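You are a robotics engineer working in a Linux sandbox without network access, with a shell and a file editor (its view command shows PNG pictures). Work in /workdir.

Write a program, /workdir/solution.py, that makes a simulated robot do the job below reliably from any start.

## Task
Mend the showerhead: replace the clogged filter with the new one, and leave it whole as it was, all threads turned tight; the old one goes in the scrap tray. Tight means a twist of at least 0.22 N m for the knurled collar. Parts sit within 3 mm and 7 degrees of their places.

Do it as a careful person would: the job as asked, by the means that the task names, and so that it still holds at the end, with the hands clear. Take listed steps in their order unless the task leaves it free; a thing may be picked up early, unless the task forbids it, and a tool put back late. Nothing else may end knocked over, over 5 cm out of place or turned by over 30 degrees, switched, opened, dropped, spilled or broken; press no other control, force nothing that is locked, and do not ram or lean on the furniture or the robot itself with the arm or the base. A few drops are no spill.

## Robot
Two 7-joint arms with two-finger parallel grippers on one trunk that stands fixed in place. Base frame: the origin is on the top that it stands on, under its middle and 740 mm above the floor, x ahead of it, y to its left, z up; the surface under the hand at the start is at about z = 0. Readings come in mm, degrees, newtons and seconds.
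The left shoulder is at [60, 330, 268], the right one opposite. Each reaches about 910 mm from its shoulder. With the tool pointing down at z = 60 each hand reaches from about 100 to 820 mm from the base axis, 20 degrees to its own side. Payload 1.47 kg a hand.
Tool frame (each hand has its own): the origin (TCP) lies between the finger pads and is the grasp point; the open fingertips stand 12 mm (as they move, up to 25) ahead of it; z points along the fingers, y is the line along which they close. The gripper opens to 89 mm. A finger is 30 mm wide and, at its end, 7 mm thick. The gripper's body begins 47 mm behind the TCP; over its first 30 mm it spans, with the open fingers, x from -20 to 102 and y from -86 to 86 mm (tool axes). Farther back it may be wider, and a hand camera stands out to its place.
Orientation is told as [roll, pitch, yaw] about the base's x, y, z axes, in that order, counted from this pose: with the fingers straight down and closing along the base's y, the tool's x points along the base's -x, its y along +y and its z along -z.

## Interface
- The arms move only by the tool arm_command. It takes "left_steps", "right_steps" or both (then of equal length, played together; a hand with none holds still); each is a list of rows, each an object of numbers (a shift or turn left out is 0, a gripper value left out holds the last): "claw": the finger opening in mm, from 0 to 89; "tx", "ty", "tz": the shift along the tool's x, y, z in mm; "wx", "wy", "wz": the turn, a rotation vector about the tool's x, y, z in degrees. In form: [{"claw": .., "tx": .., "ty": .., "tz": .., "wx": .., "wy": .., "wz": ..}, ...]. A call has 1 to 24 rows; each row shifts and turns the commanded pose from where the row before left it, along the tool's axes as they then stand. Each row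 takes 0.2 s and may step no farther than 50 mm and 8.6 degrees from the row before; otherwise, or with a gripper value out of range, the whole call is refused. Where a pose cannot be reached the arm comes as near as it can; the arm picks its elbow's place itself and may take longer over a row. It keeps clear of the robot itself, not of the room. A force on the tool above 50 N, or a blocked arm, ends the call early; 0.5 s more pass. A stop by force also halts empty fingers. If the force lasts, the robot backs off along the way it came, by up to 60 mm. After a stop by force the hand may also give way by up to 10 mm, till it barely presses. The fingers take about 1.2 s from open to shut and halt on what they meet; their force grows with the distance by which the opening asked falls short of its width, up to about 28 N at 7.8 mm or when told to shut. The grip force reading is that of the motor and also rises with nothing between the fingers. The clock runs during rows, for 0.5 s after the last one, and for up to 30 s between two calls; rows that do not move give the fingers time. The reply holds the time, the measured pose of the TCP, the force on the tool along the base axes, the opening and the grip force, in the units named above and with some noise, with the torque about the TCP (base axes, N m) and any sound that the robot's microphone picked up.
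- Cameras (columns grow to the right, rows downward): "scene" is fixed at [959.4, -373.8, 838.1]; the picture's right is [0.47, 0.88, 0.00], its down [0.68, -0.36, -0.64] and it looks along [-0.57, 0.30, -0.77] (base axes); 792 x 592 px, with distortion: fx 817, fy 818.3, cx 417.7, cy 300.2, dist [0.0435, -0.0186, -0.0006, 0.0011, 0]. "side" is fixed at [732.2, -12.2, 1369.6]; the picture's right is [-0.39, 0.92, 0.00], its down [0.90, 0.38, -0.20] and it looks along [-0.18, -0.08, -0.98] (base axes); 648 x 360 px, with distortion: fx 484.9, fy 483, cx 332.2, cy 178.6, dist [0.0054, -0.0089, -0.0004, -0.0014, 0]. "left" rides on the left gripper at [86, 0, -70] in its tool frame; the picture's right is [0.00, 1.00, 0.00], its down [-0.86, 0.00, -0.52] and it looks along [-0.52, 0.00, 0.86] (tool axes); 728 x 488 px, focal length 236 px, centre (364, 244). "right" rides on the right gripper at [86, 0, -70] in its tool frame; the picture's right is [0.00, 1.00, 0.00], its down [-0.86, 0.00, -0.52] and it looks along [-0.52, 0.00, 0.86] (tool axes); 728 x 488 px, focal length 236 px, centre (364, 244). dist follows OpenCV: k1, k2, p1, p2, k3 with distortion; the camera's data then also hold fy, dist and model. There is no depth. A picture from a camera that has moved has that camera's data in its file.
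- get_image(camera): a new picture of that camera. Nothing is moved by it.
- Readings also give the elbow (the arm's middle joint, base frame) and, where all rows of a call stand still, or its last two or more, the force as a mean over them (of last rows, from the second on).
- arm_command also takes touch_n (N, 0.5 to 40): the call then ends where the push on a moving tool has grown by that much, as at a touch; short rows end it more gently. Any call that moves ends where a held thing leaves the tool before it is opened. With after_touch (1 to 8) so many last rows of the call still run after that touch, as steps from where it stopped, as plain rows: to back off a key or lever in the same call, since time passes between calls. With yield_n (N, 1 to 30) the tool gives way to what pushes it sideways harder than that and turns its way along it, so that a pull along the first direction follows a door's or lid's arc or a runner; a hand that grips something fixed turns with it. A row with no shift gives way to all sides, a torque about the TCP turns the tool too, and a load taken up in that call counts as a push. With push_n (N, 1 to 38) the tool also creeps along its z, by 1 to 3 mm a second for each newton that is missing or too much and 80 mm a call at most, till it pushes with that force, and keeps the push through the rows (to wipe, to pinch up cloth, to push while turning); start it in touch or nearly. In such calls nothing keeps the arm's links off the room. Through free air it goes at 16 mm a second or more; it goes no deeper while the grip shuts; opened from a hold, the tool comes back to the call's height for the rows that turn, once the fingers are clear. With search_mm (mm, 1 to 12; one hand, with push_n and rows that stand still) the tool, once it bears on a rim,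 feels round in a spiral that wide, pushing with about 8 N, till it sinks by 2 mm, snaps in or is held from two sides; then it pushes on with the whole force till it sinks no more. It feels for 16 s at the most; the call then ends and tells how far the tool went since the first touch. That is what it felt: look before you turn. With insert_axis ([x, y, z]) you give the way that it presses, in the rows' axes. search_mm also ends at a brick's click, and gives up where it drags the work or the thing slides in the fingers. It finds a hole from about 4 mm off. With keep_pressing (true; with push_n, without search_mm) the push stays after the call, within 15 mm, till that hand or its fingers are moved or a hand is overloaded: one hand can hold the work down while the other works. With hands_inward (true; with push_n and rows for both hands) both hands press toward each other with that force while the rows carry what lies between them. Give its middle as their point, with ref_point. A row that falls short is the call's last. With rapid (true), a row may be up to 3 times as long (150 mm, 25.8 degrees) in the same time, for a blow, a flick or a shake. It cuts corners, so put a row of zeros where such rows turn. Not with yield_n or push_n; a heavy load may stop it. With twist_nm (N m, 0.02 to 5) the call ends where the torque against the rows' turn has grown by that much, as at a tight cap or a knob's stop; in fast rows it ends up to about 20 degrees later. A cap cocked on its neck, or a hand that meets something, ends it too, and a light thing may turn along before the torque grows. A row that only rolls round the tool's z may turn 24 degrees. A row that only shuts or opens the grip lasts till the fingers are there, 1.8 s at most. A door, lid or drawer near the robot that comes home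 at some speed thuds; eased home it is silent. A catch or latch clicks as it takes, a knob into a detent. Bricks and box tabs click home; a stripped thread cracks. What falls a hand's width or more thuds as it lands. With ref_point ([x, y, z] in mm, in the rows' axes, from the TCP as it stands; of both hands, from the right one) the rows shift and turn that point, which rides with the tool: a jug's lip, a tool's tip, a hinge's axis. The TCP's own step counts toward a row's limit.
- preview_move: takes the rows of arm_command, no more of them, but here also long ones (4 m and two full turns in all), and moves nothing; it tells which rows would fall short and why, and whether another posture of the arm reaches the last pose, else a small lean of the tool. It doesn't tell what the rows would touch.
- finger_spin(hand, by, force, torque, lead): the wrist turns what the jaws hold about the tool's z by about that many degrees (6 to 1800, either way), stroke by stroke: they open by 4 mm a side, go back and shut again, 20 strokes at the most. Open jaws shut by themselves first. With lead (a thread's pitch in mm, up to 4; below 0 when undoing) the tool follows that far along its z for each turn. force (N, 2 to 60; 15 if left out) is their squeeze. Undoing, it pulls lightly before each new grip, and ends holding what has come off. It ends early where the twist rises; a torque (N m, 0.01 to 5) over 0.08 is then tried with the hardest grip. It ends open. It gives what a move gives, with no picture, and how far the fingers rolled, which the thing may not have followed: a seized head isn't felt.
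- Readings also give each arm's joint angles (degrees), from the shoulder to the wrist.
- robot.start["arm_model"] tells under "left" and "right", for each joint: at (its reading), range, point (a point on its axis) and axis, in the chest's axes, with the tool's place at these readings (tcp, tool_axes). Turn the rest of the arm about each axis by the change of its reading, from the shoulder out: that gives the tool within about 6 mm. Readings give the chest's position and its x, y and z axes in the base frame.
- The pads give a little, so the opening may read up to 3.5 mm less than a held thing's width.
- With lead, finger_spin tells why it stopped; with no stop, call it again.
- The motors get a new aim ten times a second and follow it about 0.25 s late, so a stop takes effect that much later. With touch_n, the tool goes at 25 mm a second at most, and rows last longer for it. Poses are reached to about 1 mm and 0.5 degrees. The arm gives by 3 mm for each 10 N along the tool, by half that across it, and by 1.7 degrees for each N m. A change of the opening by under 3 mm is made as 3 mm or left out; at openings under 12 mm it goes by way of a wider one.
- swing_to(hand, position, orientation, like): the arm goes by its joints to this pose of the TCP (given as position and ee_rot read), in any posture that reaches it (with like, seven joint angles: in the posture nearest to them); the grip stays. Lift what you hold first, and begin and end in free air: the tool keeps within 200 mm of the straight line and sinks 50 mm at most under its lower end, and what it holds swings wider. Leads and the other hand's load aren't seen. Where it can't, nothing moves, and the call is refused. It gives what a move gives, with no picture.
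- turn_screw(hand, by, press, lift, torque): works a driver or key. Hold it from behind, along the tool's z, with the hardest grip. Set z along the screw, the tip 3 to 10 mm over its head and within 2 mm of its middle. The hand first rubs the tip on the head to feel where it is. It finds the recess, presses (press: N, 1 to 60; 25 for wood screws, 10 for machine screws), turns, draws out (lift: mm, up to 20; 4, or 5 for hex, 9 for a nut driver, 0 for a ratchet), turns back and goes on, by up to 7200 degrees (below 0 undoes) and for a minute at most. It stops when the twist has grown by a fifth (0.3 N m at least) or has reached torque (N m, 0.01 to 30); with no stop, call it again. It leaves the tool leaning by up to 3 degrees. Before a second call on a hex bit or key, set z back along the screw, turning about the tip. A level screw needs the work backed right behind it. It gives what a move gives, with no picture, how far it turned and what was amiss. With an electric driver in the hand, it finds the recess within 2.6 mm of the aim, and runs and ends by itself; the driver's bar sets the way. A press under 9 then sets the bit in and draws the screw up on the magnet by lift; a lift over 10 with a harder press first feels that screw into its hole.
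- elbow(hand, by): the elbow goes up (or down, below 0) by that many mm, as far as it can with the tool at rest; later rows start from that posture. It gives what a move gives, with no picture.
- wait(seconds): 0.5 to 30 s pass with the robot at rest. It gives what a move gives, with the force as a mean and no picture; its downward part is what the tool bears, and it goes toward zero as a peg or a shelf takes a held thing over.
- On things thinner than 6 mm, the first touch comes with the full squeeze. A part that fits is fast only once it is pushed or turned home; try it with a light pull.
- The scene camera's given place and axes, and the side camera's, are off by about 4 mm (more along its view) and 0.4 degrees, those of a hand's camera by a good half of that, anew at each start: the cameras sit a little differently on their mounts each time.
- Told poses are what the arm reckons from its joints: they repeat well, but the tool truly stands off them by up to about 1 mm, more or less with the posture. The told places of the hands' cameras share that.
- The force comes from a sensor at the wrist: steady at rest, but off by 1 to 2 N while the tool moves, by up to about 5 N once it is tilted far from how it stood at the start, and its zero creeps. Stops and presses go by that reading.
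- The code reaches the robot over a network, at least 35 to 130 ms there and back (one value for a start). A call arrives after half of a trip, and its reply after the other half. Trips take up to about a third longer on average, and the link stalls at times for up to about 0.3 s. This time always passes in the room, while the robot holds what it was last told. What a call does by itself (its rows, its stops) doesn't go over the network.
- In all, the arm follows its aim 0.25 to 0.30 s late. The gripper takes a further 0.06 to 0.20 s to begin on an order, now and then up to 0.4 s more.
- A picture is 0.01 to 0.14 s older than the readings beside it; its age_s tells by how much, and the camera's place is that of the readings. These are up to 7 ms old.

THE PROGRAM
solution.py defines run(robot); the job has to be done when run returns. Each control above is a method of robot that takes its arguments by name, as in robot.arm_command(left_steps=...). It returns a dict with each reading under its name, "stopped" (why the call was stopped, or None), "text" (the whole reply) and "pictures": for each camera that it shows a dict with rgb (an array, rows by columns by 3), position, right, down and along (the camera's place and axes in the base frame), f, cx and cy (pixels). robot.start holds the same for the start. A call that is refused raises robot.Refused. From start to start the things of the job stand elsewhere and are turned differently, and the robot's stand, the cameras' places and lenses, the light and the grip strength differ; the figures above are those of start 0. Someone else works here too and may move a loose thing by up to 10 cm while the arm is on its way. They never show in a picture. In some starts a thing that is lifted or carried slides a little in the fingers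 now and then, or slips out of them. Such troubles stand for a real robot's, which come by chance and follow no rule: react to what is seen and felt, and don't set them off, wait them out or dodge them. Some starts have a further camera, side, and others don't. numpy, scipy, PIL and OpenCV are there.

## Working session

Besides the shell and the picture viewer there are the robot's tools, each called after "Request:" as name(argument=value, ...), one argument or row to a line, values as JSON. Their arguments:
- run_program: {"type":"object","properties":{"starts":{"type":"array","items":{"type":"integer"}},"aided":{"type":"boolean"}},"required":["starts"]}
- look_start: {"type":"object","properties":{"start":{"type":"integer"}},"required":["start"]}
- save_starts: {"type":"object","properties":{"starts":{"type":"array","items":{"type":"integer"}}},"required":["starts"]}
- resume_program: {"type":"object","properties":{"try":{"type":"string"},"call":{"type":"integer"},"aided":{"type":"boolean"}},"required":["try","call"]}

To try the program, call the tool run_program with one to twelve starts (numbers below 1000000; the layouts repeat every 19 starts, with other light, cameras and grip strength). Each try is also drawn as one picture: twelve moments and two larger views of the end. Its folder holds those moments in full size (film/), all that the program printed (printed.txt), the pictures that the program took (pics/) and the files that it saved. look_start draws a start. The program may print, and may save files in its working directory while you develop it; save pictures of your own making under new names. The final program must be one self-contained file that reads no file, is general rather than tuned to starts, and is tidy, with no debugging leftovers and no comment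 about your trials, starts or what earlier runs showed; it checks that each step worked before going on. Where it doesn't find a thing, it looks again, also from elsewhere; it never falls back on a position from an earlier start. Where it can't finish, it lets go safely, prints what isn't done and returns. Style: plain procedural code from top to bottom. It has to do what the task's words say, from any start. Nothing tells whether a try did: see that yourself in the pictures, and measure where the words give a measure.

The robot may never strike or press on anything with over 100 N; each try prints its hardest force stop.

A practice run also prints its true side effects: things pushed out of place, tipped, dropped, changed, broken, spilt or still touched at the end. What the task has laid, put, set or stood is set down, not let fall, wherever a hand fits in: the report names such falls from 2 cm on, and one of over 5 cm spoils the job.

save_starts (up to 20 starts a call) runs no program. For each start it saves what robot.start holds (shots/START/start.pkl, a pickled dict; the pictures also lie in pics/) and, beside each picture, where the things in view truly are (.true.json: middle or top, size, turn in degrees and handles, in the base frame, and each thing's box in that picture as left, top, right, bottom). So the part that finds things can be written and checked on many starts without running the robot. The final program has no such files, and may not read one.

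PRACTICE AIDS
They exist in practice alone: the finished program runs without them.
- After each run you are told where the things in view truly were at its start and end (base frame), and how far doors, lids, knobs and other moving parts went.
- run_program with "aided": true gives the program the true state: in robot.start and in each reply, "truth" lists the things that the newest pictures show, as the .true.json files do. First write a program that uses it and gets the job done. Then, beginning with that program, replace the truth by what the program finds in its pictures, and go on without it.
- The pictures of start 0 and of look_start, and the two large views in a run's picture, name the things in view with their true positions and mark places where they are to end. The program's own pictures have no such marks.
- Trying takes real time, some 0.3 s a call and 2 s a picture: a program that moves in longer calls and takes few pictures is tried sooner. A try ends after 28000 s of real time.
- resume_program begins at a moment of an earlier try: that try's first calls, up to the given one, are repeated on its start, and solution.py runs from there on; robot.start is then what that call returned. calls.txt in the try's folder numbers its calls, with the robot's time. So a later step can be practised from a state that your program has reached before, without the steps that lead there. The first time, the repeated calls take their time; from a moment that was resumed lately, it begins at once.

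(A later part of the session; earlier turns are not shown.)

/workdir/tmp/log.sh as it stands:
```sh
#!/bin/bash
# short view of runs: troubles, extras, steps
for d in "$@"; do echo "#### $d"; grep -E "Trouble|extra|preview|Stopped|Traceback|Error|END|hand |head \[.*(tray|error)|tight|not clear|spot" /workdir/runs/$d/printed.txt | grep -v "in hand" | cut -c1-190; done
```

Request:
run_program(
  starts=[1,4,6,8,9,10],
  aided=true,
)

```text
start 1: the program ran to its end; ended at 570 s after 301 calls; force stops 0; side effects: none; picture: runs/024_start1/film.png
truly, at the start (base frame, mm): new filter middle [210.0, -17.0, 30.0], turned 151.0 degrees; spray face middle [275.0, -250.0, 96.0], turned -90.0 degrees; knurled collar middle [275.0, -250.0, 79.0], turned -90.0 degrees; scrap tray top [257.0, -485.0, 4.0], turned -116.0 degrees; scrap tray middle [257.0, -485.0, 14.0], turned -116.0 degrees; leaflet middle [527.0, -234.0, 133.0], turned -87.0 degrees; tape measure middle [645.0, -530.0, 33.0], turned -3.0 degrees
truly, at the end (base frame, mm): diffuser disc middle [275.0, -251.0, 102.0], turned -67.0 degrees; spray face middle [275.0, -250.0, 96.0], turned -90.0 degrees; knurled collar middle [275.0, -250.0, 79.0], turned 23.0 degrees; clogged filter middle [264.0, -469.0, 34.0], turned -90.0 degrees; scrap tray top [257.0, -485.0, 4.0], turned -116.0 degrees; leaflet middle [527.0, -234.0, 133.0], turned -87.0 degrees
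, 96.3]
   sight [c227 p49 t413] face left [0.8, 0.8] head [275.7, -250.7, 96.3] [0.0, 0.0, 1.0] TRUE [276.0, -251.0, 96.0] tilt 0 yaw -90.0
   travel [c231 p49 t420] left [179.0, -154.0, 92.0, 0.0, 0.0, 180.0] off [0.4, 0.1, 0.2, -0.1, -0.1, -0.1] j [72.0, 16.0, 5.0, 121.0, -2.0, 44.0, 77.0] elb 7
   sight [c233 p50 t421] collar left [0.71] table [179.6, -154.2, 10.2] [0.0, 0.0, 1.0] TRUE [179.0, -154.0, 10.0] tilt 0 yaw 35.0
      move [c235 p50 t427] False [180.2, -154.2, 23.9, -0.1, -0.2, 179.8] goal [179.6, -154.2, 24.1, 0.0, 0.0, 180.0] F [-0.1, -0.3, -0.1] T [0.03, 0.02, 0.02] w 76.0 
   sight [c237 p51 t428] collar left [0.75] table [179.6, -154.0, 10.3] [0.0, 0.0, 1.0] TRUE [179.0, -154.0, 10.0] tilt 0 yaw 35.0
   travel [c241 p51 t435] left [251.0, -250.0, 182.0, 0.0, -0.0, 180.0] off [-0.1, 0.4, -0.4, 0.0, 0.1, 0.1] j [68.0, 30.0, 5.0, 85.0, -2.0, 66.0, 73.0] elb 7
   grip  [c243 p52 t436] collar [0.75, 0.75] in hand [-0.6, -0.0, 13.6] -0.2 change [-0.2, -0.0, 0.2] -> [249.8, -249.3, 168.2] TRUE [249.0, -249.0, 168.0] tilt 0 yaw 35.0
   sight [c245 p53 t439] face left [0.83] head [276.1, -250.6, 96.2] [0.0, 0.0, 1.0] TRUE [276.0, -251.0, 96.0] tilt 0 yaw -90.0
      move [c247 p53 t447] True [276.3, -249.9, 98.8, 0.0, 0.0, 179.9] goal [275.8, -249.8, 94.6, 0.0, -0.2, 179.8] F [-0.1, -0.1, 0.5] T [0.06, 0.03, 0.04] w 57.5 [275.7, -249.9, 85.2]
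   sight [c250 p54 t449] collar left [0.68, 0.68] head [275.7, -249.8, 85.1] [-0.0, -0.0, 1.0] TRUE [275.0, -250.0, 85.0] tilt 0 yaw 36.0
   travel [c254 p54 t455] left [275.0, -250.0, 154.0, 0.0, 0.0, 180.0] off [-0.0, -0.2, 0.0, 0.0, 0.0, -0.1] j [68.0, 33.0, 3.0, 84.0, -2.0, 63.0, 70.0] elb 5
      move [c255 p54 t458] False [275.2, -250.3, 98.1, 0.0, 0.0, 179.9] goal [275.2, -249.8, 98.9, 0.0, 0.0, 180.0] F [-0.1, -0.2, 0.1] T [0.05, 0.02, 0.03] w 67.6 
      move [c285 p54 t553] True [276.8, -250.2, 92.5, -0.1, 0.0, 174.2] goal [275.2, -249.8, 91.3, 0.0, 0.0, 60.0] F [1.8, -0.9, 1.3] T [0.23, 0.09, -0.06] w 56.8 
   down True [0.7] 79 [ 275.4 -250.1   77.9] TRUE [275.0, -250.0, 79.0] tilt 0 yaw 23.0 TRUE [275.0, -250.0, 96.0] tilt 0 yaw -90.0
The collar is tightened with 0.58 N m.
== [c299 p55 t566] get_clear [] cpu 86
   travel [c301 p55 t570] left [410.0, -120.0, 340.0, 0.0, 0.0, -136.0] off [-0.9, 0.6, -0.2, 0.0, 0.0, 0.2] j [53.0, 19.0, -2.0, 74.0, 1.0, 87.0, 96.0] elb 2
The new filter is in, the showerhead is whole and tight, and the clogged filter is in the scrap tray.
END [c301 p55 t570] cpu 86

start 4: the program ran to its end; ended at 545 s after 286 calls; force stops 0; side effects: none; picture: runs/024_start4/film.png
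truly, at the start (base frame, mm): new filter middle [191.0, 242.0, 30.0], turned -161.0 degrees; spray face middle [225.0, 50.0, 96.0], turned -90.0 degrees; knurled collar middle [225.0, 50.0, 79.0], turned -90.0 degrees; scrap tray top [156.0, -106.0, 4.0], turned -72.0 degrees; leaflet middle [488.0, 51.0, 133.0], turned -86.0 degrees; scrap tray middle [156.0, -106.0, 14.0], turned -72.0 degrees; tape measure middle [595.0, -230.0, 33.0], turned -3.0 degrees
truly, at the end (base frame, mm): new filter middle [226.0, 50.0, 74.0], turned -161.0 degrees; spray face middle [225.0, 50.0, 96.0], turned -91.0 degrees; knurled collar middle [225.0, 50.0, 79.0], turned 21.0 degrees; clogged filter middle [162.0, -106.0, 34.0], turned -90.0 degrees; scrap tray top [156.0, -106.0, 4.0], turned -72.0 degrees; leaflet middle [488.0, 51.0, 133.0], turned -86.0 degrees; tape measure middle [595.0, -230.0, 33.0], turned -3.0 degrees; scrap tray middle [156.0, -106.0, 14.0], turned -72.0 degrees
truly, parts that move: small spray bottle trigger turns from 0 (shut) to 20 (open) degrees: -0 at the start, -0 to -0 on the way, -0 at the end
0.5, -0.2, 0.3] T [0.02, 0.07, 0.01] w 44.0 [226.3, 49.6, 96.2]
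   sight [c215 p40 t389] face left [0.87] head [225.8, 50.2, 96.2] [-0.0, 0.0, 1.0] TRUE [225.0, 51.0, 96.0] tilt 0 yaw -91.0
   travel [c219 p40 t396] left [298.0, -70.0, 92.0, 0.0, 0.0, 180.0] off [0.3, 0.3, -0.4, -0.1, -0.1, -0.1] j [49.0, 11.0, 10.0, 128.0, -3.0, 41.0, 61.0] elb 10
   sight [c221 p41 t397] collar left [0.82] table [298.1, -70.6, 10.3] [0.0, 0.01, 1.0] TRUE [297.0, -70.0, 10.0] tilt 0 yaw 31.0
      move [c223 p41 t402] False [298.1, -70.6, 24.5, 0.2, 0.1, 179.9] goal [298.1, -70.6, 24.3, 0.0, 0.0, 180.0] F [0.3, -0.3, 0.0] T [0.04, 0.03, 0.01] w 76.0 
   sight [c225 p42 t403] collar left [0.83] table [298.0, -70.5, 10.6] [0.0, 0.0, 1.0] TRUE [297.0, -70.0, 10.0] tilt 0 yaw 31.0
   travel [c229 p42 t411] left [180.0, 50.0, 152.0, 0.0, 0.0, 180.0] off [0.0, -0.1, -0.2, 0.1, -0.1, 0.0] j [55.0, -28.0, 12.0, 156.0, 7.0, 51.0, 61.0] elb 30
   grip  [c231 p43 t412] collar [0.72, 0.72] in hand [-0.2, 0.0, 14.2] 0.2 change [-0.0, 0.0, -0.0] -> [180.5, 49.4, 137.8] TRUE [180.0, 50.0, 137.0] tilt 0 yaw 31.0
   sight [c233 p44 t414] face left [0.81] head [225.9, 49.9, 96.2] [-0.0, 0.0, 1.0] TRUE [225.0, 51.0, 96.0] tilt 0 yaw -91.0
      move [c235 p44 t422] True [225.6, 49.8, 99.7, -0.1, 0.4, 180.0] goal [225.4, 49.7, 95.1, 0.0, 0.2, 179.9] F [0.4, -0.5, 0.4] T [0.03, 0.02, 0.02] w 58.0 [225.5, 49.8, 85.5]
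   sight [c238 p45 t424] collar left [0.7, 0.69] head [225.8, 49.8, 85.0] [0.0, 0.0, 1.0] TRUE [225.0, 50.0, 85.0] tilt 0 yaw 30.0
   travel [c242 p45 t430] left [225.0, 50.0, 154.0, 0.0, 0.0, 180.0] off [-0.1, 0.1, 0.1, 0.0, 0.3, 0.0] j [50.0, -23.0, 10.0, 152.0, 4.0, 50.0, 56.0] elb 21
      move [c243 p45 t434] False [225.1, 49.8, 99.0, 0.1, 0.0, 180.0] goal [225.3, 49.7, 98.9, 0.0, 0.0, 180.0] F [0.2, -0.2, 0.6] T [0.03, 0.03, 0.01] w 68.0 
      move [c273 p45 t530] True [225.0, 49.7, 92.8, 0.1, -0.1, 175.3] goal [225.3, 49.7, 91.3, 0.0, 0.0, 60.0] F [-0.7, -1.2, 0.2] T [0.01, 0.13, -0.14] w 57.5 
   down True [0.6] 79 [225.4  49.7  78.3] TRUE [225.0, 50.0, 79.0] tilt 0 yaw 21.0 TRUE [225.0, 50.0, 96.0] tilt 0 yaw -91.0
The collar is tightened with 0.47 N m.
== [c283 p46 t540] get_clear [] cpu 75
   travel [c286 p46 t544] left [410.0, 30.0, 340.0, 0.0, 0.0, 174.0] off [0.2, 1.0, 0.3, 0.1, -0.1, 0.1] j [35.0, -4.0, 5.0, 103.0, 0.0, 81.0, 34.0] elb 1
The new filter is in, the showerhead is whole and tight, and the clogged filter is in the scrap tray.
END [c286 p46 t544] cpu 76

start 6: the program ran to its end; ended at 581 s after 301 calls; force stops 0; side effects: none; picture: runs/024_start6/film.png
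truly, at the start (base frame, mm): new filter middle [221.0, 326.0, 30.0], turned -173.0 degrees; spray face middle [175.0, 0.0, 96.0], turned -90.0 degrees; knurled collar middle [175.0, 0.0, 79.0], turned -90.0 degrees; scrap tray top [91.0, -195.0, 4.0], turned -107.0 degrees; leaflet middle [463.0, 129.0, 133.0], turned -75.0 degrees; tape measure middle [545.0, -280.0, 33.0], turned -3.0 degrees; scrap tray middle [91.0, -195.0, 14.0], turned -107.0 degrees
truly, at the end (base frame, mm): spray face middle [175.0, -1.0, 96.0], turned -85.0 degrees; knurled collar middle [175.0, 0.0, 79.0], turned 23.0 degrees; clogged filter middle [99.0, -172.0, 34.0], turned 30.0 degrees; scrap tray top [91.0, -195.0, 4.0], turned -107.0 degrees; leaflet middle [463.0, 129.0, 133.0], turned -75.0 degrees; tape measure middle [545.0, -280.0, 33.0], turned -3.0 degrees
truly, parts that move: small spray bottle trigger turns from 0 (shut) to 20 (open) degrees: -0 at the start, -0 to -0 on the way, -0 at the end
] T [0.0, -0.08, -0.03] w 76.0 
   sight [c230 p42 t424] collar left [0.81] table [271.3, -71.8, 10.5] [0.0, -0.0, 1.0] TRUE [271.0, -72.0, 10.0] tilt 0 yaw 34.0
Trouble: the collar has moved.
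   travel [c234 p42 t430] left [271.0, -72.0, 92.0, 0.0, 0.0, 170.0] off [0.1, -0.3, 0.2, 0.1, 0.2, -0.1] j [35.0, 10.0, 27.0, 131.0, -7.0, 40.0, 58.0] elb 23
   sight [c236 p43 t431] collar left [0.68] table [271.1, -71.7, 10.3] [0.01, -0.0, 1.0] TRUE [271.0, -72.0, 10.0] tilt 0 yaw 34.0
      move [c238 p43 t436] False [271.1, -72.1, 24.6, 0.1, 0.1, 170.0] goal [271.1, -71.7, 24.3, 0.0, 0.0, 170.0] F [0.1, 0.3, 0.3] T [-0.03, 0.0, -0.02] w 76.0 
   sight [c240 p44 t437] collar left [0.83] table [271.4, -71.7, 10.5] [0.0, -0.0, 1.0] TRUE [271.0, -72.0, 10.0] tilt 0 yaw 34.0
   travel [c244 p44 t446] left [130.0, 8.0, 153.0, 0.0, 1.0, 170.0] off [0.1, 0.2, -0.0, 0.0, -0.0, 0.1] j [44.0, -26.0, 33.0, 151.0, 17.0, 52.0, 54.0] elb 73
   grip  [c246 p45 t447] collar [0.69, 0.7] in hand [0.0, -0.0, 19.0] 0.5 change [-0.1, -0.0, 4.6] -> [130.6, 8.5, 133.5] TRUE [131.0, 8.0, 133.0] tilt 1 yaw 35.0
   sight [c248 p46 t449] face left [0.86] head [175.3, -0.3, 96.1] [-0.0, -0.0, 1.0] TRUE [176.0, -1.0, 96.0] tilt 0 yaw -84.0
      move [c250 p46 t457] True [174.8, 0.3, 104.3, 0.0, 0.6, 170.0] goal [174.7, 0.3, 100.0, 0.0, 0.5, 170.0] F [0.2, 0.3, 0.6] T [0.08, 0.03, 0.0] w 56.0 [175.0, 0.3, 85.3]
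   sight [c253 p47 t459] collar left [0.71, 0.71] head [175.1, 0.2, 85.1] [0.0, -0.0, 1.0] TRUE [175.0, 0.0, 85.0] tilt 0 yaw 35.0
   travel [c257 p47 t465] left [175.0, 0.0, 154.0, 0.0, 0.0, 170.0] off [-0.1, -0.2, -0.1, 0.0, 0.1, 0.1] j [39.0, -20.0, 31.0, 148.0, 13.0, 51.0, 50.0] elb 54
      move [c258 p47 t468] False [174.8, 0.1, 99.0, 0.0, 0.1, 170.1] goal [174.9, 0.3, 98.9, 0.0, 0.0, 170.0] F [-0.2, 0.0, 0.3] T [0.01, -0.05, -0.02] w 68.5 
      move [c288 p47 t565] True [174.9, 0.3, 92.3, 0.0, 0.0, 160.7] goal [174.9, 0.3, 91.3, 0.0, 0.0, 50.0] F [-0.1, 0.3, 0.8] T [-0.03, 0.05, -0.53] w 56.0 
   down True [0.71] 79 [175.1   0.5  79.4] TRUE [175.0, 0.0, 79.0] tilt 0 yaw 23.0 TRUE [175.0, -1.0, 96.0] tilt 0 yaw -85.0
The collar is tightened with 0.54 N m.
== [c299 p48 t576] get_clear [] cpu 81
   travel [c301 p48 t581] left [360.0, 80.0, 340.0, 0.0, 0.0, -157.0] off [-0.3, 1.9, 0.2, 0.1, -0.2, 0.7] j [18.0, -19.0, 18.0, 116.0, 6.0, 82.0, 58.0] elb 33
The new filter is in, the showerhead is whole and tight, and the clogged filter is in the scrap tray.
END [c301 p48 t581] cpu 82

start 8: the program ran to its end; ended at 649 s after 313 calls; force stops 0; side effects: none; picture: runs/024_start8/film.png
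truly, at the start (base frame, mm): new filter middle [216.0, -322.0, 30.0], turned 167.0 degrees; spray face middle [75.0, -100.0, 96.0], turned 90.0 degrees; knurled collar middle [75.0, -100.0, 79.0], turned 90.0 degrees; scrap tray top [196.0, 97.0, 4.0], turned 86.0 degrees; scrap tray middle [196.0, 97.0, 14.0], turned 86.0 degrees
truly, at the end (base frame, mm): new filter middle [75.0, -101.0, 74.0], turned 146.0 degrees; diffuser disc middle [76.0, -101.0, 102.0], turned 90.0 degrees; spray face middle [76.0, -100.0, 96.0], turned 105.0 degrees; knurled collar middle [75.0, -100.0, 79.0], turned 173.0 degrees; clogged filter middle [197.0, 98.0, 34.0], turned 90.0 degrees; scrap tray top [196.0, 97.0, 4.0], turned 86.0 degrees; leaflet middle [-218.0, -222.0, 133.0], turned 71.0 degrees; scrap tray middle [196.0, 97.0, 14.0], turned 86.0 degrees
8, 96.8]
   sight [c230 p40 t480] face left [0.84] head [75.5, -100.3, 96.3] [-0.0, -0.0, 1.0] TRUE [76.0, -100.0, 96.0] tilt 0 yaw 105.0
   travel [c234 p40 t486] left [196.0, -101.0, 92.0, 0.0, 0.0, 150.0] off [0.3, -0.0, 0.1, -0.1, 0.0, 0.0] j [45.0, 10.0, 28.0, 131.0, -7.0, 41.0, 48.0] elb 23
   sight [c236 p41 t487] collar left [0.85] table [195.6, -100.5, 10.3] [0.0, -0.0, 1.0] TRUE [195.0, -100.0, 10.0] tilt 0 yaw -179.0
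      move [c238 p41 t493] False [196.1, -101.2, 24.3, -0.1, 0.1, 149.9] goal [195.6, -100.5, 24.2, 0.0, 0.0, 150.0] F [-0.2, -0.5, 0.1] T [0.08, -0.05, -0.01] w 75.6 
   sight [c240 p42 t494] collar left [0.86] table [195.6, -100.9, 10.5] [-0.0, -0.0, 1.0] TRUE [195.0, -100.0, 10.0] tilt 0 yaw -179.0
   travel [c244 p42 t502] left [54.0, -88.0, 182.0, 0.0, 0.0, 150.0] off [-0.3, 0.2, -0.4, -0.1, -0.1, 0.0] j [52.0, -8.0, 38.0, 132.0, 6.0, 55.0, 56.0] elb 26
   grip  [c246 p43 t503] collar [0.73, 0.73] in hand [-0.7, -0.0, 13.8] 0.2 change [-0.1, -0.0, -0.0] -> [53.3, -87.3, 167.8] TRUE [53.0, -87.0, 167.0] tilt 0 yaw -174.0
   sight [c248 p44 t505] face left [0.82] head [75.9, -100.6, 96.2] [0.0, 0.0, 1.0] TRUE [76.0, -100.0, 96.0] tilt 0 yaw 105.0
      move [c250 p44 t513] True [76.4, -100.9, 99.3, -0.1, 0.4, 149.9] goal [75.7, -100.5, 94.7, 0.0, 0.2, 149.9] F [-0.3, -0.6, 0.6] T [0.17, -0.06, -0.01] w 57.6 [75.9, -100.6, 85.5]
   sight [c253 p45 t516] collar left [0.66, 0.66] head [75.8, -100.7, 85.2] [-0.0, 0.0, 1.0] TRUE [75.0, -100.0, 85.0] tilt 0 yaw -174.0
   travel [c257 p45 t522] left [75.0, -100.0, 154.0, 0.0, 0.0, 150.0] off [0.2, -0.3, -0.3, 0.0, 0.2, -0.1] j [50.0, -2.0, 38.0, 132.0, 1.0, 50.0, 57.0] elb 7
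      move [c258 p45 t525] False [75.5, -100.6, 99.2, -0.1, 0.4, 149.9] goal [75.1, -100.2, 98.9, 0.0, 0.0, 150.0] F [-0.5, -0.3, 0.1] T [0.06, -0.1, -0.01] w 68.1 
      move [c297 p45 t630] True [75.2, -100.3, 92.7, 0.1, -0.1, 146.2] goal [75.1, -100.2, 91.4, 0.0, 0.0, 60.0] F [-1.7, -1.3, 0.2] T [0.11, 0.03, -0.15] w 57.3 
   down True [0.73] 79 [  75.3 -100.3   77.8] TRUE [75.0, -100.0, 79.0] tilt 0 yaw 173.0 TRUE [76.0, -100.0, 96.0] tilt 0 yaw 105.0
The collar is tightened with 0.60 N m.
== [c311 p46 t644] get_clear [] cpu 140
   travel [c313 p46 t648] left [260.0, -120.0, 340.0, 0.0, 0.0, 174.0] off [0.9, 0.4, 0.1, 0.0, -0.1, -0.0] j [35.0, 3.0, 32.0, 95.0, -2.0, 82.0, 61.0] elb 7
The new filter is in, the showerhead is whole and tight, and the clogged filter is in the scrap tray.
END [c313 p46 t648] cpu 141

start 9: the program ran to its end; ended at 593 s after 315 calls; force stops 0; side effects: none; picture: runs/024_start9/film.png
truly, at the start (base frame, mm): new filter middle [458.0, 262.0, 30.0], turned 102.0 degrees; spray face middle [301.0, 194.0, 96.0], turned -135.0 degrees; knurled collar middle [301.0, 194.0, 79.0], turned -135.0 degrees; scrap tray top [153.0, 94.0, 4.0], turned -165.0 degrees; leaflet middle [468.0, 9.0, 133.0], turned -145.0 degrees
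truly, at the end (base frame, mm): new filter middle [300.0, 194.0, 74.0], turned 101.0 degrees; diffuser disc middle [301.0, 194.0, 102.0], turned -95.0 degrees; spray face middle [301.0, 195.0, 96.0], turned -135.0 degrees; knurled collar middle [301.0, 194.0, 79.0], turned -25.0 degrees; clogged filter middle [158.0, 96.0, 34.0], turned -135.0 degrees; scrap tray top [153.0, 94.0, 4.0], turned -165.0 degrees; leaflet middle [468.0, 9.0, 133.0], turned -145.0 degrees; scrap tray middle [153.0, 94.0, 14.0], turned -165.0 degrees; tape measure middle [364.0, -265.0, 33.0], turned -48.0 degrees
truly, parts that move: small spray bottle trigger turns from 0 (shut) to 20 (open) degrees: -0 at the start, -0 to -0 on the way, -0 at the end
aw -135.0
   make_way left [560.0, 380.0, 340.0, -0.0, 0.0, -145.0] j [2.0, 5.0, -8.0, 93.0, 1.0, 83.0, 29.0] elb [137.9, 334.9, 555.0]
   travel [c247 p42 t442] right [420.0, 172.0, 92.0, 0.0, 0.0, -60.0] off [-0.1, 0.3, -0.4, -0.1, -0.1, 0.1] j [26.0, 44.0, 38.0, 87.0, -30.0, 60.0, -49.0] elb 85
   sight [c249 p43 t443] collar right [0.9] table [420.1, 172.1, 10.3] [-0.0, 0.0, 1.0] TRUE [420.0, 171.0, 10.0] tilt 0 yaw -14.0
      move [c251 p43 t448] False [420.5, 172.0, 24.4, -0.1, -0.2, -59.8] goal [420.1, 172.1, 24.2, 0.0, 0.0, -60.0] F [-0.6, -0.6, 0.0] T [0.1, -0.11, 0.01] w 76.0 
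   sight [c253 p44 t449] collar right [0.88] table [419.6, 171.8, 10.4] [-0.0, -0.0, 1.0] TRUE [420.0, 171.0, 10.0] tilt 0 yaw -14.0
   travel [c258 p44 t457] right [323.0, 156.0, 152.0, 0.0, -0.0, -60.0] off [0.1, 0.1, 0.3, -0.1, -0.0, 0.0] j [39.0, 22.0, 26.0, 104.0, -11.0, 57.0, -51.0] elb 39
   grip  [c260 p45 t458] collar [0.77, 0.77] in hand [0.4, 0.0, 14.2] -0.2 change [-0.1, 0.0, -0.0] -> [323.1, 156.3, 138.8] TRUE [324.0, 155.0, 138.0] tilt 0 yaw -14.0
   sight [c262 p46 t461] face right [0.81] head [301.0, 195.9, 96.2] [0.0, -0.0, 1.0] TRUE [301.0, 195.0, 96.0] tilt 0 yaw -135.0
      move [c264 p46 t469] True [300.0, 195.1, 99.3, -0.1, -0.2, -59.9] goal [300.2, 194.7, 95.2, 0.0, -0.2, -59.8] F [-1.2, -0.5, -0.1] T [0.07, -0.1, 0.03] w 56.0 [299.9, 195.4, 85.1]
   sight [c267 p47 t471] collar right [0.74, 0.73] head [299.8, 195.5, 85.1] [-0.0, 0.0, 1.0] TRUE [301.0, 194.0, 85.0] tilt 0 yaw -14.0
   travel [c271 p47 t477] right [300.0, 195.0, 154.0, 0.0, 0.0, 300.0] off [0.2, 0.1, 0.2, 0.0, -0.1, -0.2] j [43.0, 27.0, 26.0, 96.0, -14.0, 60.0, -46.0] elb 45
      move [c272 p47 t480] False [300.3, 194.8, 98.6, -0.1, -0.2, -60.4] goal [300.1, 195.0, 98.9, 0.0, 0.0, 300.0] F [-0.8, -0.6, -0.2] T [0.09, -0.13, 0.02] w 67.6 
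      move [c302 p47 t575] True [299.6, 195.5, 92.6, 0.0, 0.1, -63.9] goal [300.1, 195.0, 91.3, 0.0, 0.0, 180.0] F [-1.8, -1.9, 2.4] T [0.04, 0.13, 0.0] w 56.0 
   down True [0.72] 79 [300.4 195.2  77.6] TRUE [301.0, 194.0, 79.0] tilt 0 yaw -25.0 TRUE [301.0, 195.0, 96.0] tilt 0 yaw -135.0
The collar is tightened with 0.51 N m.
== [c312 p48 t586] get_clear [] cpu 81
   travel [c315 p48 t593] right [360.0, 20.0, 340.0, 0.0, 0.0, 109.0] off [0.4, 0.1, -0.1, -0.1, 0.0, 0.1] j [35.0, -4.0, 14.0, 102.0, 1.0, 81.0, 120.0] elb 4
The new filter is in, the showerhead is whole and tight, and the clogged filter is in the scrap tray.
END [c315 p48 t593] cpu 81

start 10: the program ran to its end; ended at 2949 s after 1790 calls; force stops 0; side effects: none; picture: runs/024_start10/film.png
truly, at the start (base frame, mm): new filter middle [194.0, -194.0, 30.0], turned -49.0 degrees; spray face middle [400.0, -75.0, 96.0], turned 0.0 degrees; knurled collar middle [400.0, -75.0, 79.0], turned 0.0 degrees; scrap tray top [649.0, -135.0, 4.0], turned -5.0 degrees; leaflet middle [347.0, 99.0, 133.0], turned -2.0 degrees; scrap tray middle [649.0, -135.0, 14.0], turned -5.0 degrees
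truly, at the end (base frame, mm): spray face middle [400.0, -77.0, 96.0], turned 7.0 degrees; knurled collar middle [472.0, -171.0, 10.0], turned 123.0 degrees; clogged filter middle [651.0, -135.0, 34.0], turned 0.0 degrees; scrap tray top [649.0, -135.0, 4.0], turned -5.0 degrees; tape measure middle [681.0, 295.0, 33.0], turned 87.0 degrees; scrap tray middle [649.0, -135.0, 14.0], turned -5.0 degrees; small spray bottle trigger middle [911.0, 345.0, 180.0], turned to -0.0 degrees (shut 0.0, open 20.0); leaflet middle [347.0, 99.0, 133.0], turned -2.0 degrees; small spray bottle middle [940.0, 335.0, 112.0], turned -20.0 degrees
truly, parts that move: small spray bottle trigger turns from 0 (shut) to 20 (open) degrees: -0 at the start, -0 to -0 on the way, -0 at the end
09.4, 0.0, 0.2, -266.3] goal [400.0, -74.2, 94.4, 0.0, 0.2, -266.3] F [-1.0, -0.2, 0.6] T [-0.01, -0.1, 0.04] w 58.0 [400.3, -75.1, 95.9]
   travel [c1762 p370 t2902] right [397.0, -30.0, 152.0, 0.0, 0.0, -266.0] off [-0.2, 0.4, -0.2, 0.0, -0.0, 0.0] j [22.0, 2.0, 20.0, 128.0, -1.0, 50.0, 129.0] elb 3
   grip  [c1764 p371 t2904] collar [0.6, 0.6] in hand [0.9, -0.1, 13.4] 0.2 change [0.1, -0.2, -0.1] -> [396.8, -30.1, 138.1] TRUE [397.0, -30.0, 137.0] tilt 180 yaw 123.0
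   sight [c1766 p372 t2906] face right [0.75, 0.79] head [399.4, -76.1, 96.1] [0.0, -0.0, 1.0] TRUE [399.0, -76.0, 96.0] tilt 0 yaw 8.0
      move [c1768 p372 t2914] True [400.2, -73.0, 109.4, 0.0, 0.2, -266.3] goal [399.7, -72.1, 94.3, 0.0, 0.2, -266.3] F [-0.9, 0.0, 0.5] T [-0.04, -0.07, 0.04] w 58.0 [400.3, -73.9, 96.0]
   travel [c1771 p372 t2918] right [397.0, -30.0, 152.0, 0.0, 0.0, -266.0] off [-0.1, -0.2, -0.1, 0.0, -0.0, 0.0] j [22.0, 2.0, 20.0, 128.0, -1.0, 50.0, 129.0] elb 4
   grip  [c1773 p373 t2919] collar [0.6, 0.59] in hand [1.0, 0.0, 13.3] 0.2 change [0.1, 0.1, -0.1] -> [396.9, -30.9, 138.3] TRUE [397.0, -31.0, 137.0] tilt 180 yaw 123.0
   sight [c1775 p374 t2921] face right [0.76, 0.8] head [399.8, -74.8, 96.2] [0.0, -0.0, 1.0] TRUE [400.0, -75.0, 96.0] tilt 0 yaw 7.0
      move [c1777 p374 t2929] True [399.8, -76.1, 109.3, 0.0, 0.2, -266.3] goal [400.0, -76.0, 94.2, 0.0, 0.2, -266.3] F [-1.0, -0.2, 0.5] T [-0.03, -0.1, 0.03] w 58.0 [399.8, -77.1, 96.0]
   travel [c1780 p374 t2934] right [472.0, -170.0, 98.0, 0.0, 0.0, -266.0] off [0.1, -0.3, 0.1, 0.0, 0.0, 0.0] j [11.0, 6.0, 10.0, 133.0, -2.0, 41.0, 109.0] elb 6
   grip  [c1782 p375 t2935] collar [0.62, 0.62] in hand [1.9, -0.1, 11.1] 0.2 change [1.0, -0.1, -2.2] -> [472.2, -172.4, 87.8] TRUE [472.0, -171.0, 84.0] tilt 180 yaw 123.0
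      move [c1784 p375 t2940] True [472.2, -169.8, 24.4, 0.0, 0.2, -266.3] goal [471.9, -170.0, 13.5, 0.0, 0.2, -266.3] F [-0.8, 0.1, 0.4] T [-0.05, -0.04, 0.04] w 58.0 [472.4, -171.8, 13.3]
   sight [c1787 p376 t2943] collar right [0.65] table [472.8, -170.0, 10.3] [0.0, -0.01, 1.0] TRUE [472.0, -171.0, 10.0] tilt 180 yaw 123.0
Trouble: the collar did not go in.
Stopped, as the collar did not go in. Not done: putting the showerhead together with the new filter.
== [c1788 p376 t2946] get_clear [] cpu 685
   travel [c1790 p376 t2949] right [510.0, -230.0, 340.0, 0.0, 0.0, 125.0] off [-0.3, 0.3, 0.1, -0.1, 0.2, 0.0] j [8.0, -4.0, 4.0, 103.0, 0.0, 81.0, 67.0] elb 2
END [c1790 p376 t2949] cpu 686
```

```bash
cd /workdir; tmp/log.sh 024_start1 024_start4 024_start6 024_start8 024_start9; tmp/log.sh 024_start10 | head -40; grep -n -m1 "tilt 180" runs/024_start10/printed.txt
```

```text
#### 024_start1
   head [273.8, -250.0, 0.0] tray [256.0, -486.0, 65.0] leaflet [522.5, -236.2, 272.5] ['scene', 'right', 'left', 'side']
   spot [c12 p8 t14] new filter 0.52 ([205.0, -16.0, 30.0], [0.0, 0.0, 1.0])
== [c12 p8 t14] choose_hand [] cpu 14
   hand left [ 60. 180.] [40.0, 240.0]
   head [275.2, -249.8, 0.0] error [83.29, 1.12, -67.74] [0.67, 0.7, 0.82, 0.79, 0.91] TRUE [275.0, -250.0, 96.0] tilt 0 yaw -90.0
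Trouble: the disc slipped out of the fingers.
   spot [c121 p24 t239] disc 0.73 ([298.0, -35.0, 4.5], [0.0, 0.0, 1.0])
Trouble: the new filter is not where it was expected.
   spot [c154 p34 t288] new filter 0.53 ([244.0, 78.0, 30.0], [0.0, 0.0, 1.0])
The collar is tightened with 0.58 N m.
The new filter is in, the showerhead is whole and tight, and the clogged filter is in the scrap tray.
END [c301 p55 t570] cpu 86
#### 024_start4
   head [230.0, 47.5, 0.0] tray [162.0, -106.0, 105.0] leaflet [492.5, 48.8, 273.8] ['scene', 'right', 'left', 'side']
   spot [c19 p8 t23] new filter 0.6 ([200.0, 241.0, 30.0], [0.0, 0.0, 1.0])
== [c19 p8 t23] choose_hand [] cpu 16
   hand left [ 60. 180.] [0.0, 240.0]
   head [225.3, 49.7, 0.0] error [85.27, -1.48, -71.66] [0.89, 0.86, 0.84, 0.88, 0.86] TRUE [225.0, 50.0, 96.0] tilt 0 yaw -90.0
The collar is tightened with 0.47 N m.
The new filter is in, the showerhead is whole and tight, and the clogged filter is in the scrap tray.
END [c286 p46 t544] cpu 76
#### 024_start6
   head [177.5, 5.0, 0.0] tray [92.0, -192.0, 72.5] leaflet [462.5, 127.5, 285.0] ['scene', 'right', 'left', 'side']
   spot [c18 p8 t22] new filter 0.59 ([215.0, 337.0, 30.0], [0.0, 0.0, 1.0])
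== [c18 p8 t22] choose_hand [] cpu 17
   hand left [ 50. 170.] [-10.0, 230.0]
   head [174.9, 0.3, 0.0] error [86.58, 0.67, -71.54] [0.82, 0.79, 0.84, 0.89, 0.85] TRUE [175.0, 0.0, 96.0] tilt 0 yaw -90.0
Trouble: the collar has moved.
The collar is tightened with 0.54 N m.
The new filter is in, the showerhead is whole and tight, and the clogged filter is in the scrap tray.
END [c301 p48 t581] cpu 82
#### 024_start8
      preview: right hand would fall short: row 15, 16, 17, 18, 19, 20, 21, 22, 23, 24 (row 15: the arm would meet the other arm; short by 33.0 mm and 9.0 degrees; another posture of the arm
   head [73.8, -96.2, 0.0] tray [196.0, 98.0, 87.5] leaflet [-212.5, -210.0, 71.2] ['scene', 'right', 'left', 'side']
   spot [c17 p8 t25] new filter 0.37 ([209.0, -325.0, 30.0], [0.0, 0.0, 1.0])
== [c17 p8 t25] choose_hand [] cpu 16
   hand left [ 60. 150.] [0.0, 210.0]
Trouble: the right arm cannot get out of the way.
   head [75.1, -100.2, 0.0] error [86.8, 1.25, -69.2] [0.92, 0.86, 0.82, 0.86, 0.77] TRUE [75.0, -100.0, 96.0] tilt 0 yaw 90.0
Trouble: the right arm cannot get out of the way.
Trouble: the right arm cannot get out of the way.
Trouble: the right arm cannot get out of the way.
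The collar is tightened with 0.60 N m.
The new filter is in, the showerhead is whole and tight, and the clogged filter is in the scrap tray.
END [c313 p46 t648] cpu 141
#### 024_start9
      preview: left hand would fall short: row 14, 15, 16, 17, 18, 19, 20, 21, 22, 23, 24 (row 14: the arm would meet the other arm; short by 24.0 mm and 14.0 degrees; another posture of the
   head [305.0, 191.2, 0.0] tray [158.0, 96.0, 15.0] leaflet [477.5, 7.5, 215.0] ['scene', 'right', 'left', 'side']
   spot [c18 p8 t29] new filter 0.61 ([464.0, 259.0, 30.0], [0.0, 0.0, 1.0])
== [c18 p8 t29] choose_hand [] cpu 16
   hand right [180. 300.] [120.0, 360.0]
   head [300.1, 195.0, 0.0] error [86.17, 1.71, -68.92] [0.92, 0.87, 0.81, 0.84, 0.79] TRUE [301.0, 194.0, 96.0] tilt 0 yaw -135.0
The collar is tightened with 0.51 N m.
The new filter is in, the showerhead is whole and tight, and the clogged filter is in the scrap tray.
END [c315 p48 t593] cpu 81
#### 024_start10
   head [401.2, -77.5, 0.0] tray [650.0, -136.0, 175.0] leaflet [353.8, 97.5, 358.8] ['scene', 'right', 'left', 'side']
   spot [c15 p8 t19] new filter 0.59 ([200.0, -195.0, 30.0], [0.0, 0.0, 1.0])
== [c15 p8 t19] choose_hand [] cpu 15
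   hand right [160. 280.] [100.0, 340.0]
   head [400.0, -75.1, 0.0] error [86.81, -1.42, -69.58] [0.67, 0.77, 0.81, 0.78, 0.72] TRUE [400.0, -75.0, 96.0] tilt 0 yaw 0.0
Trouble: the collar is not where it was expected.
   spot [c221 p45 t391] collar 0.63 ([442.0, -209.0, 10.2], [0.0, 0.0, 1.0])
Trouble: the collar slipped out of the fingers.
   spot [c240 p51 t421] collar 0.57 ([412.0, -188.0, 10.2], [0.0, 0.0, 1.0])
Trouble: the collar has moved.
Trouble: the collar did not go in.
Trouble: the collar did not go in.
Trouble: the collar did not go in.
Trouble: the collar did not go in.
Trouble: the collar has moved.
Trouble: the collar did not go in.
Trouble: the collar did not go in.
Trouble: the collar has slid in the fingers.
Trouble: the collar did not go in.
Trouble: the collar did not go in.
Trouble: the collar has moved.
Trouble: the collar has moved.
Trouble: the collar has moved.
Trouble: the collar did not go in.
Trouble: the collar slipped out of the fingers.
   spot [c903 p192 t1492] collar 0.57 ([399.0, -196.0, 10.2], [0.0, 0.0, 1.0])
Trouble: the collar did not go in.
Trouble: the collar did not go in.
Trouble: the collar did not go in.
Trouble: the collar has moved.
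Trouble: the collar has moved.
Trouble: the collar has moved.
Trouble: the collar did not go in.
Trouble: the collar did not go in.
Trouble: the collar did not go in.
Trouble: the collar did not go in.
Trouble: the collar has moved.
Trouble: the collar did not go in.
Trouble: the collar has moved.
88:   sight [c245 p52 t434] collar right [0.63] table [412.2, -189.7, 10.2] [0.0, 0.0, 1.0] TRUE [412.0, -194.0, 10.0] tilt 180 yaw -112.0
```

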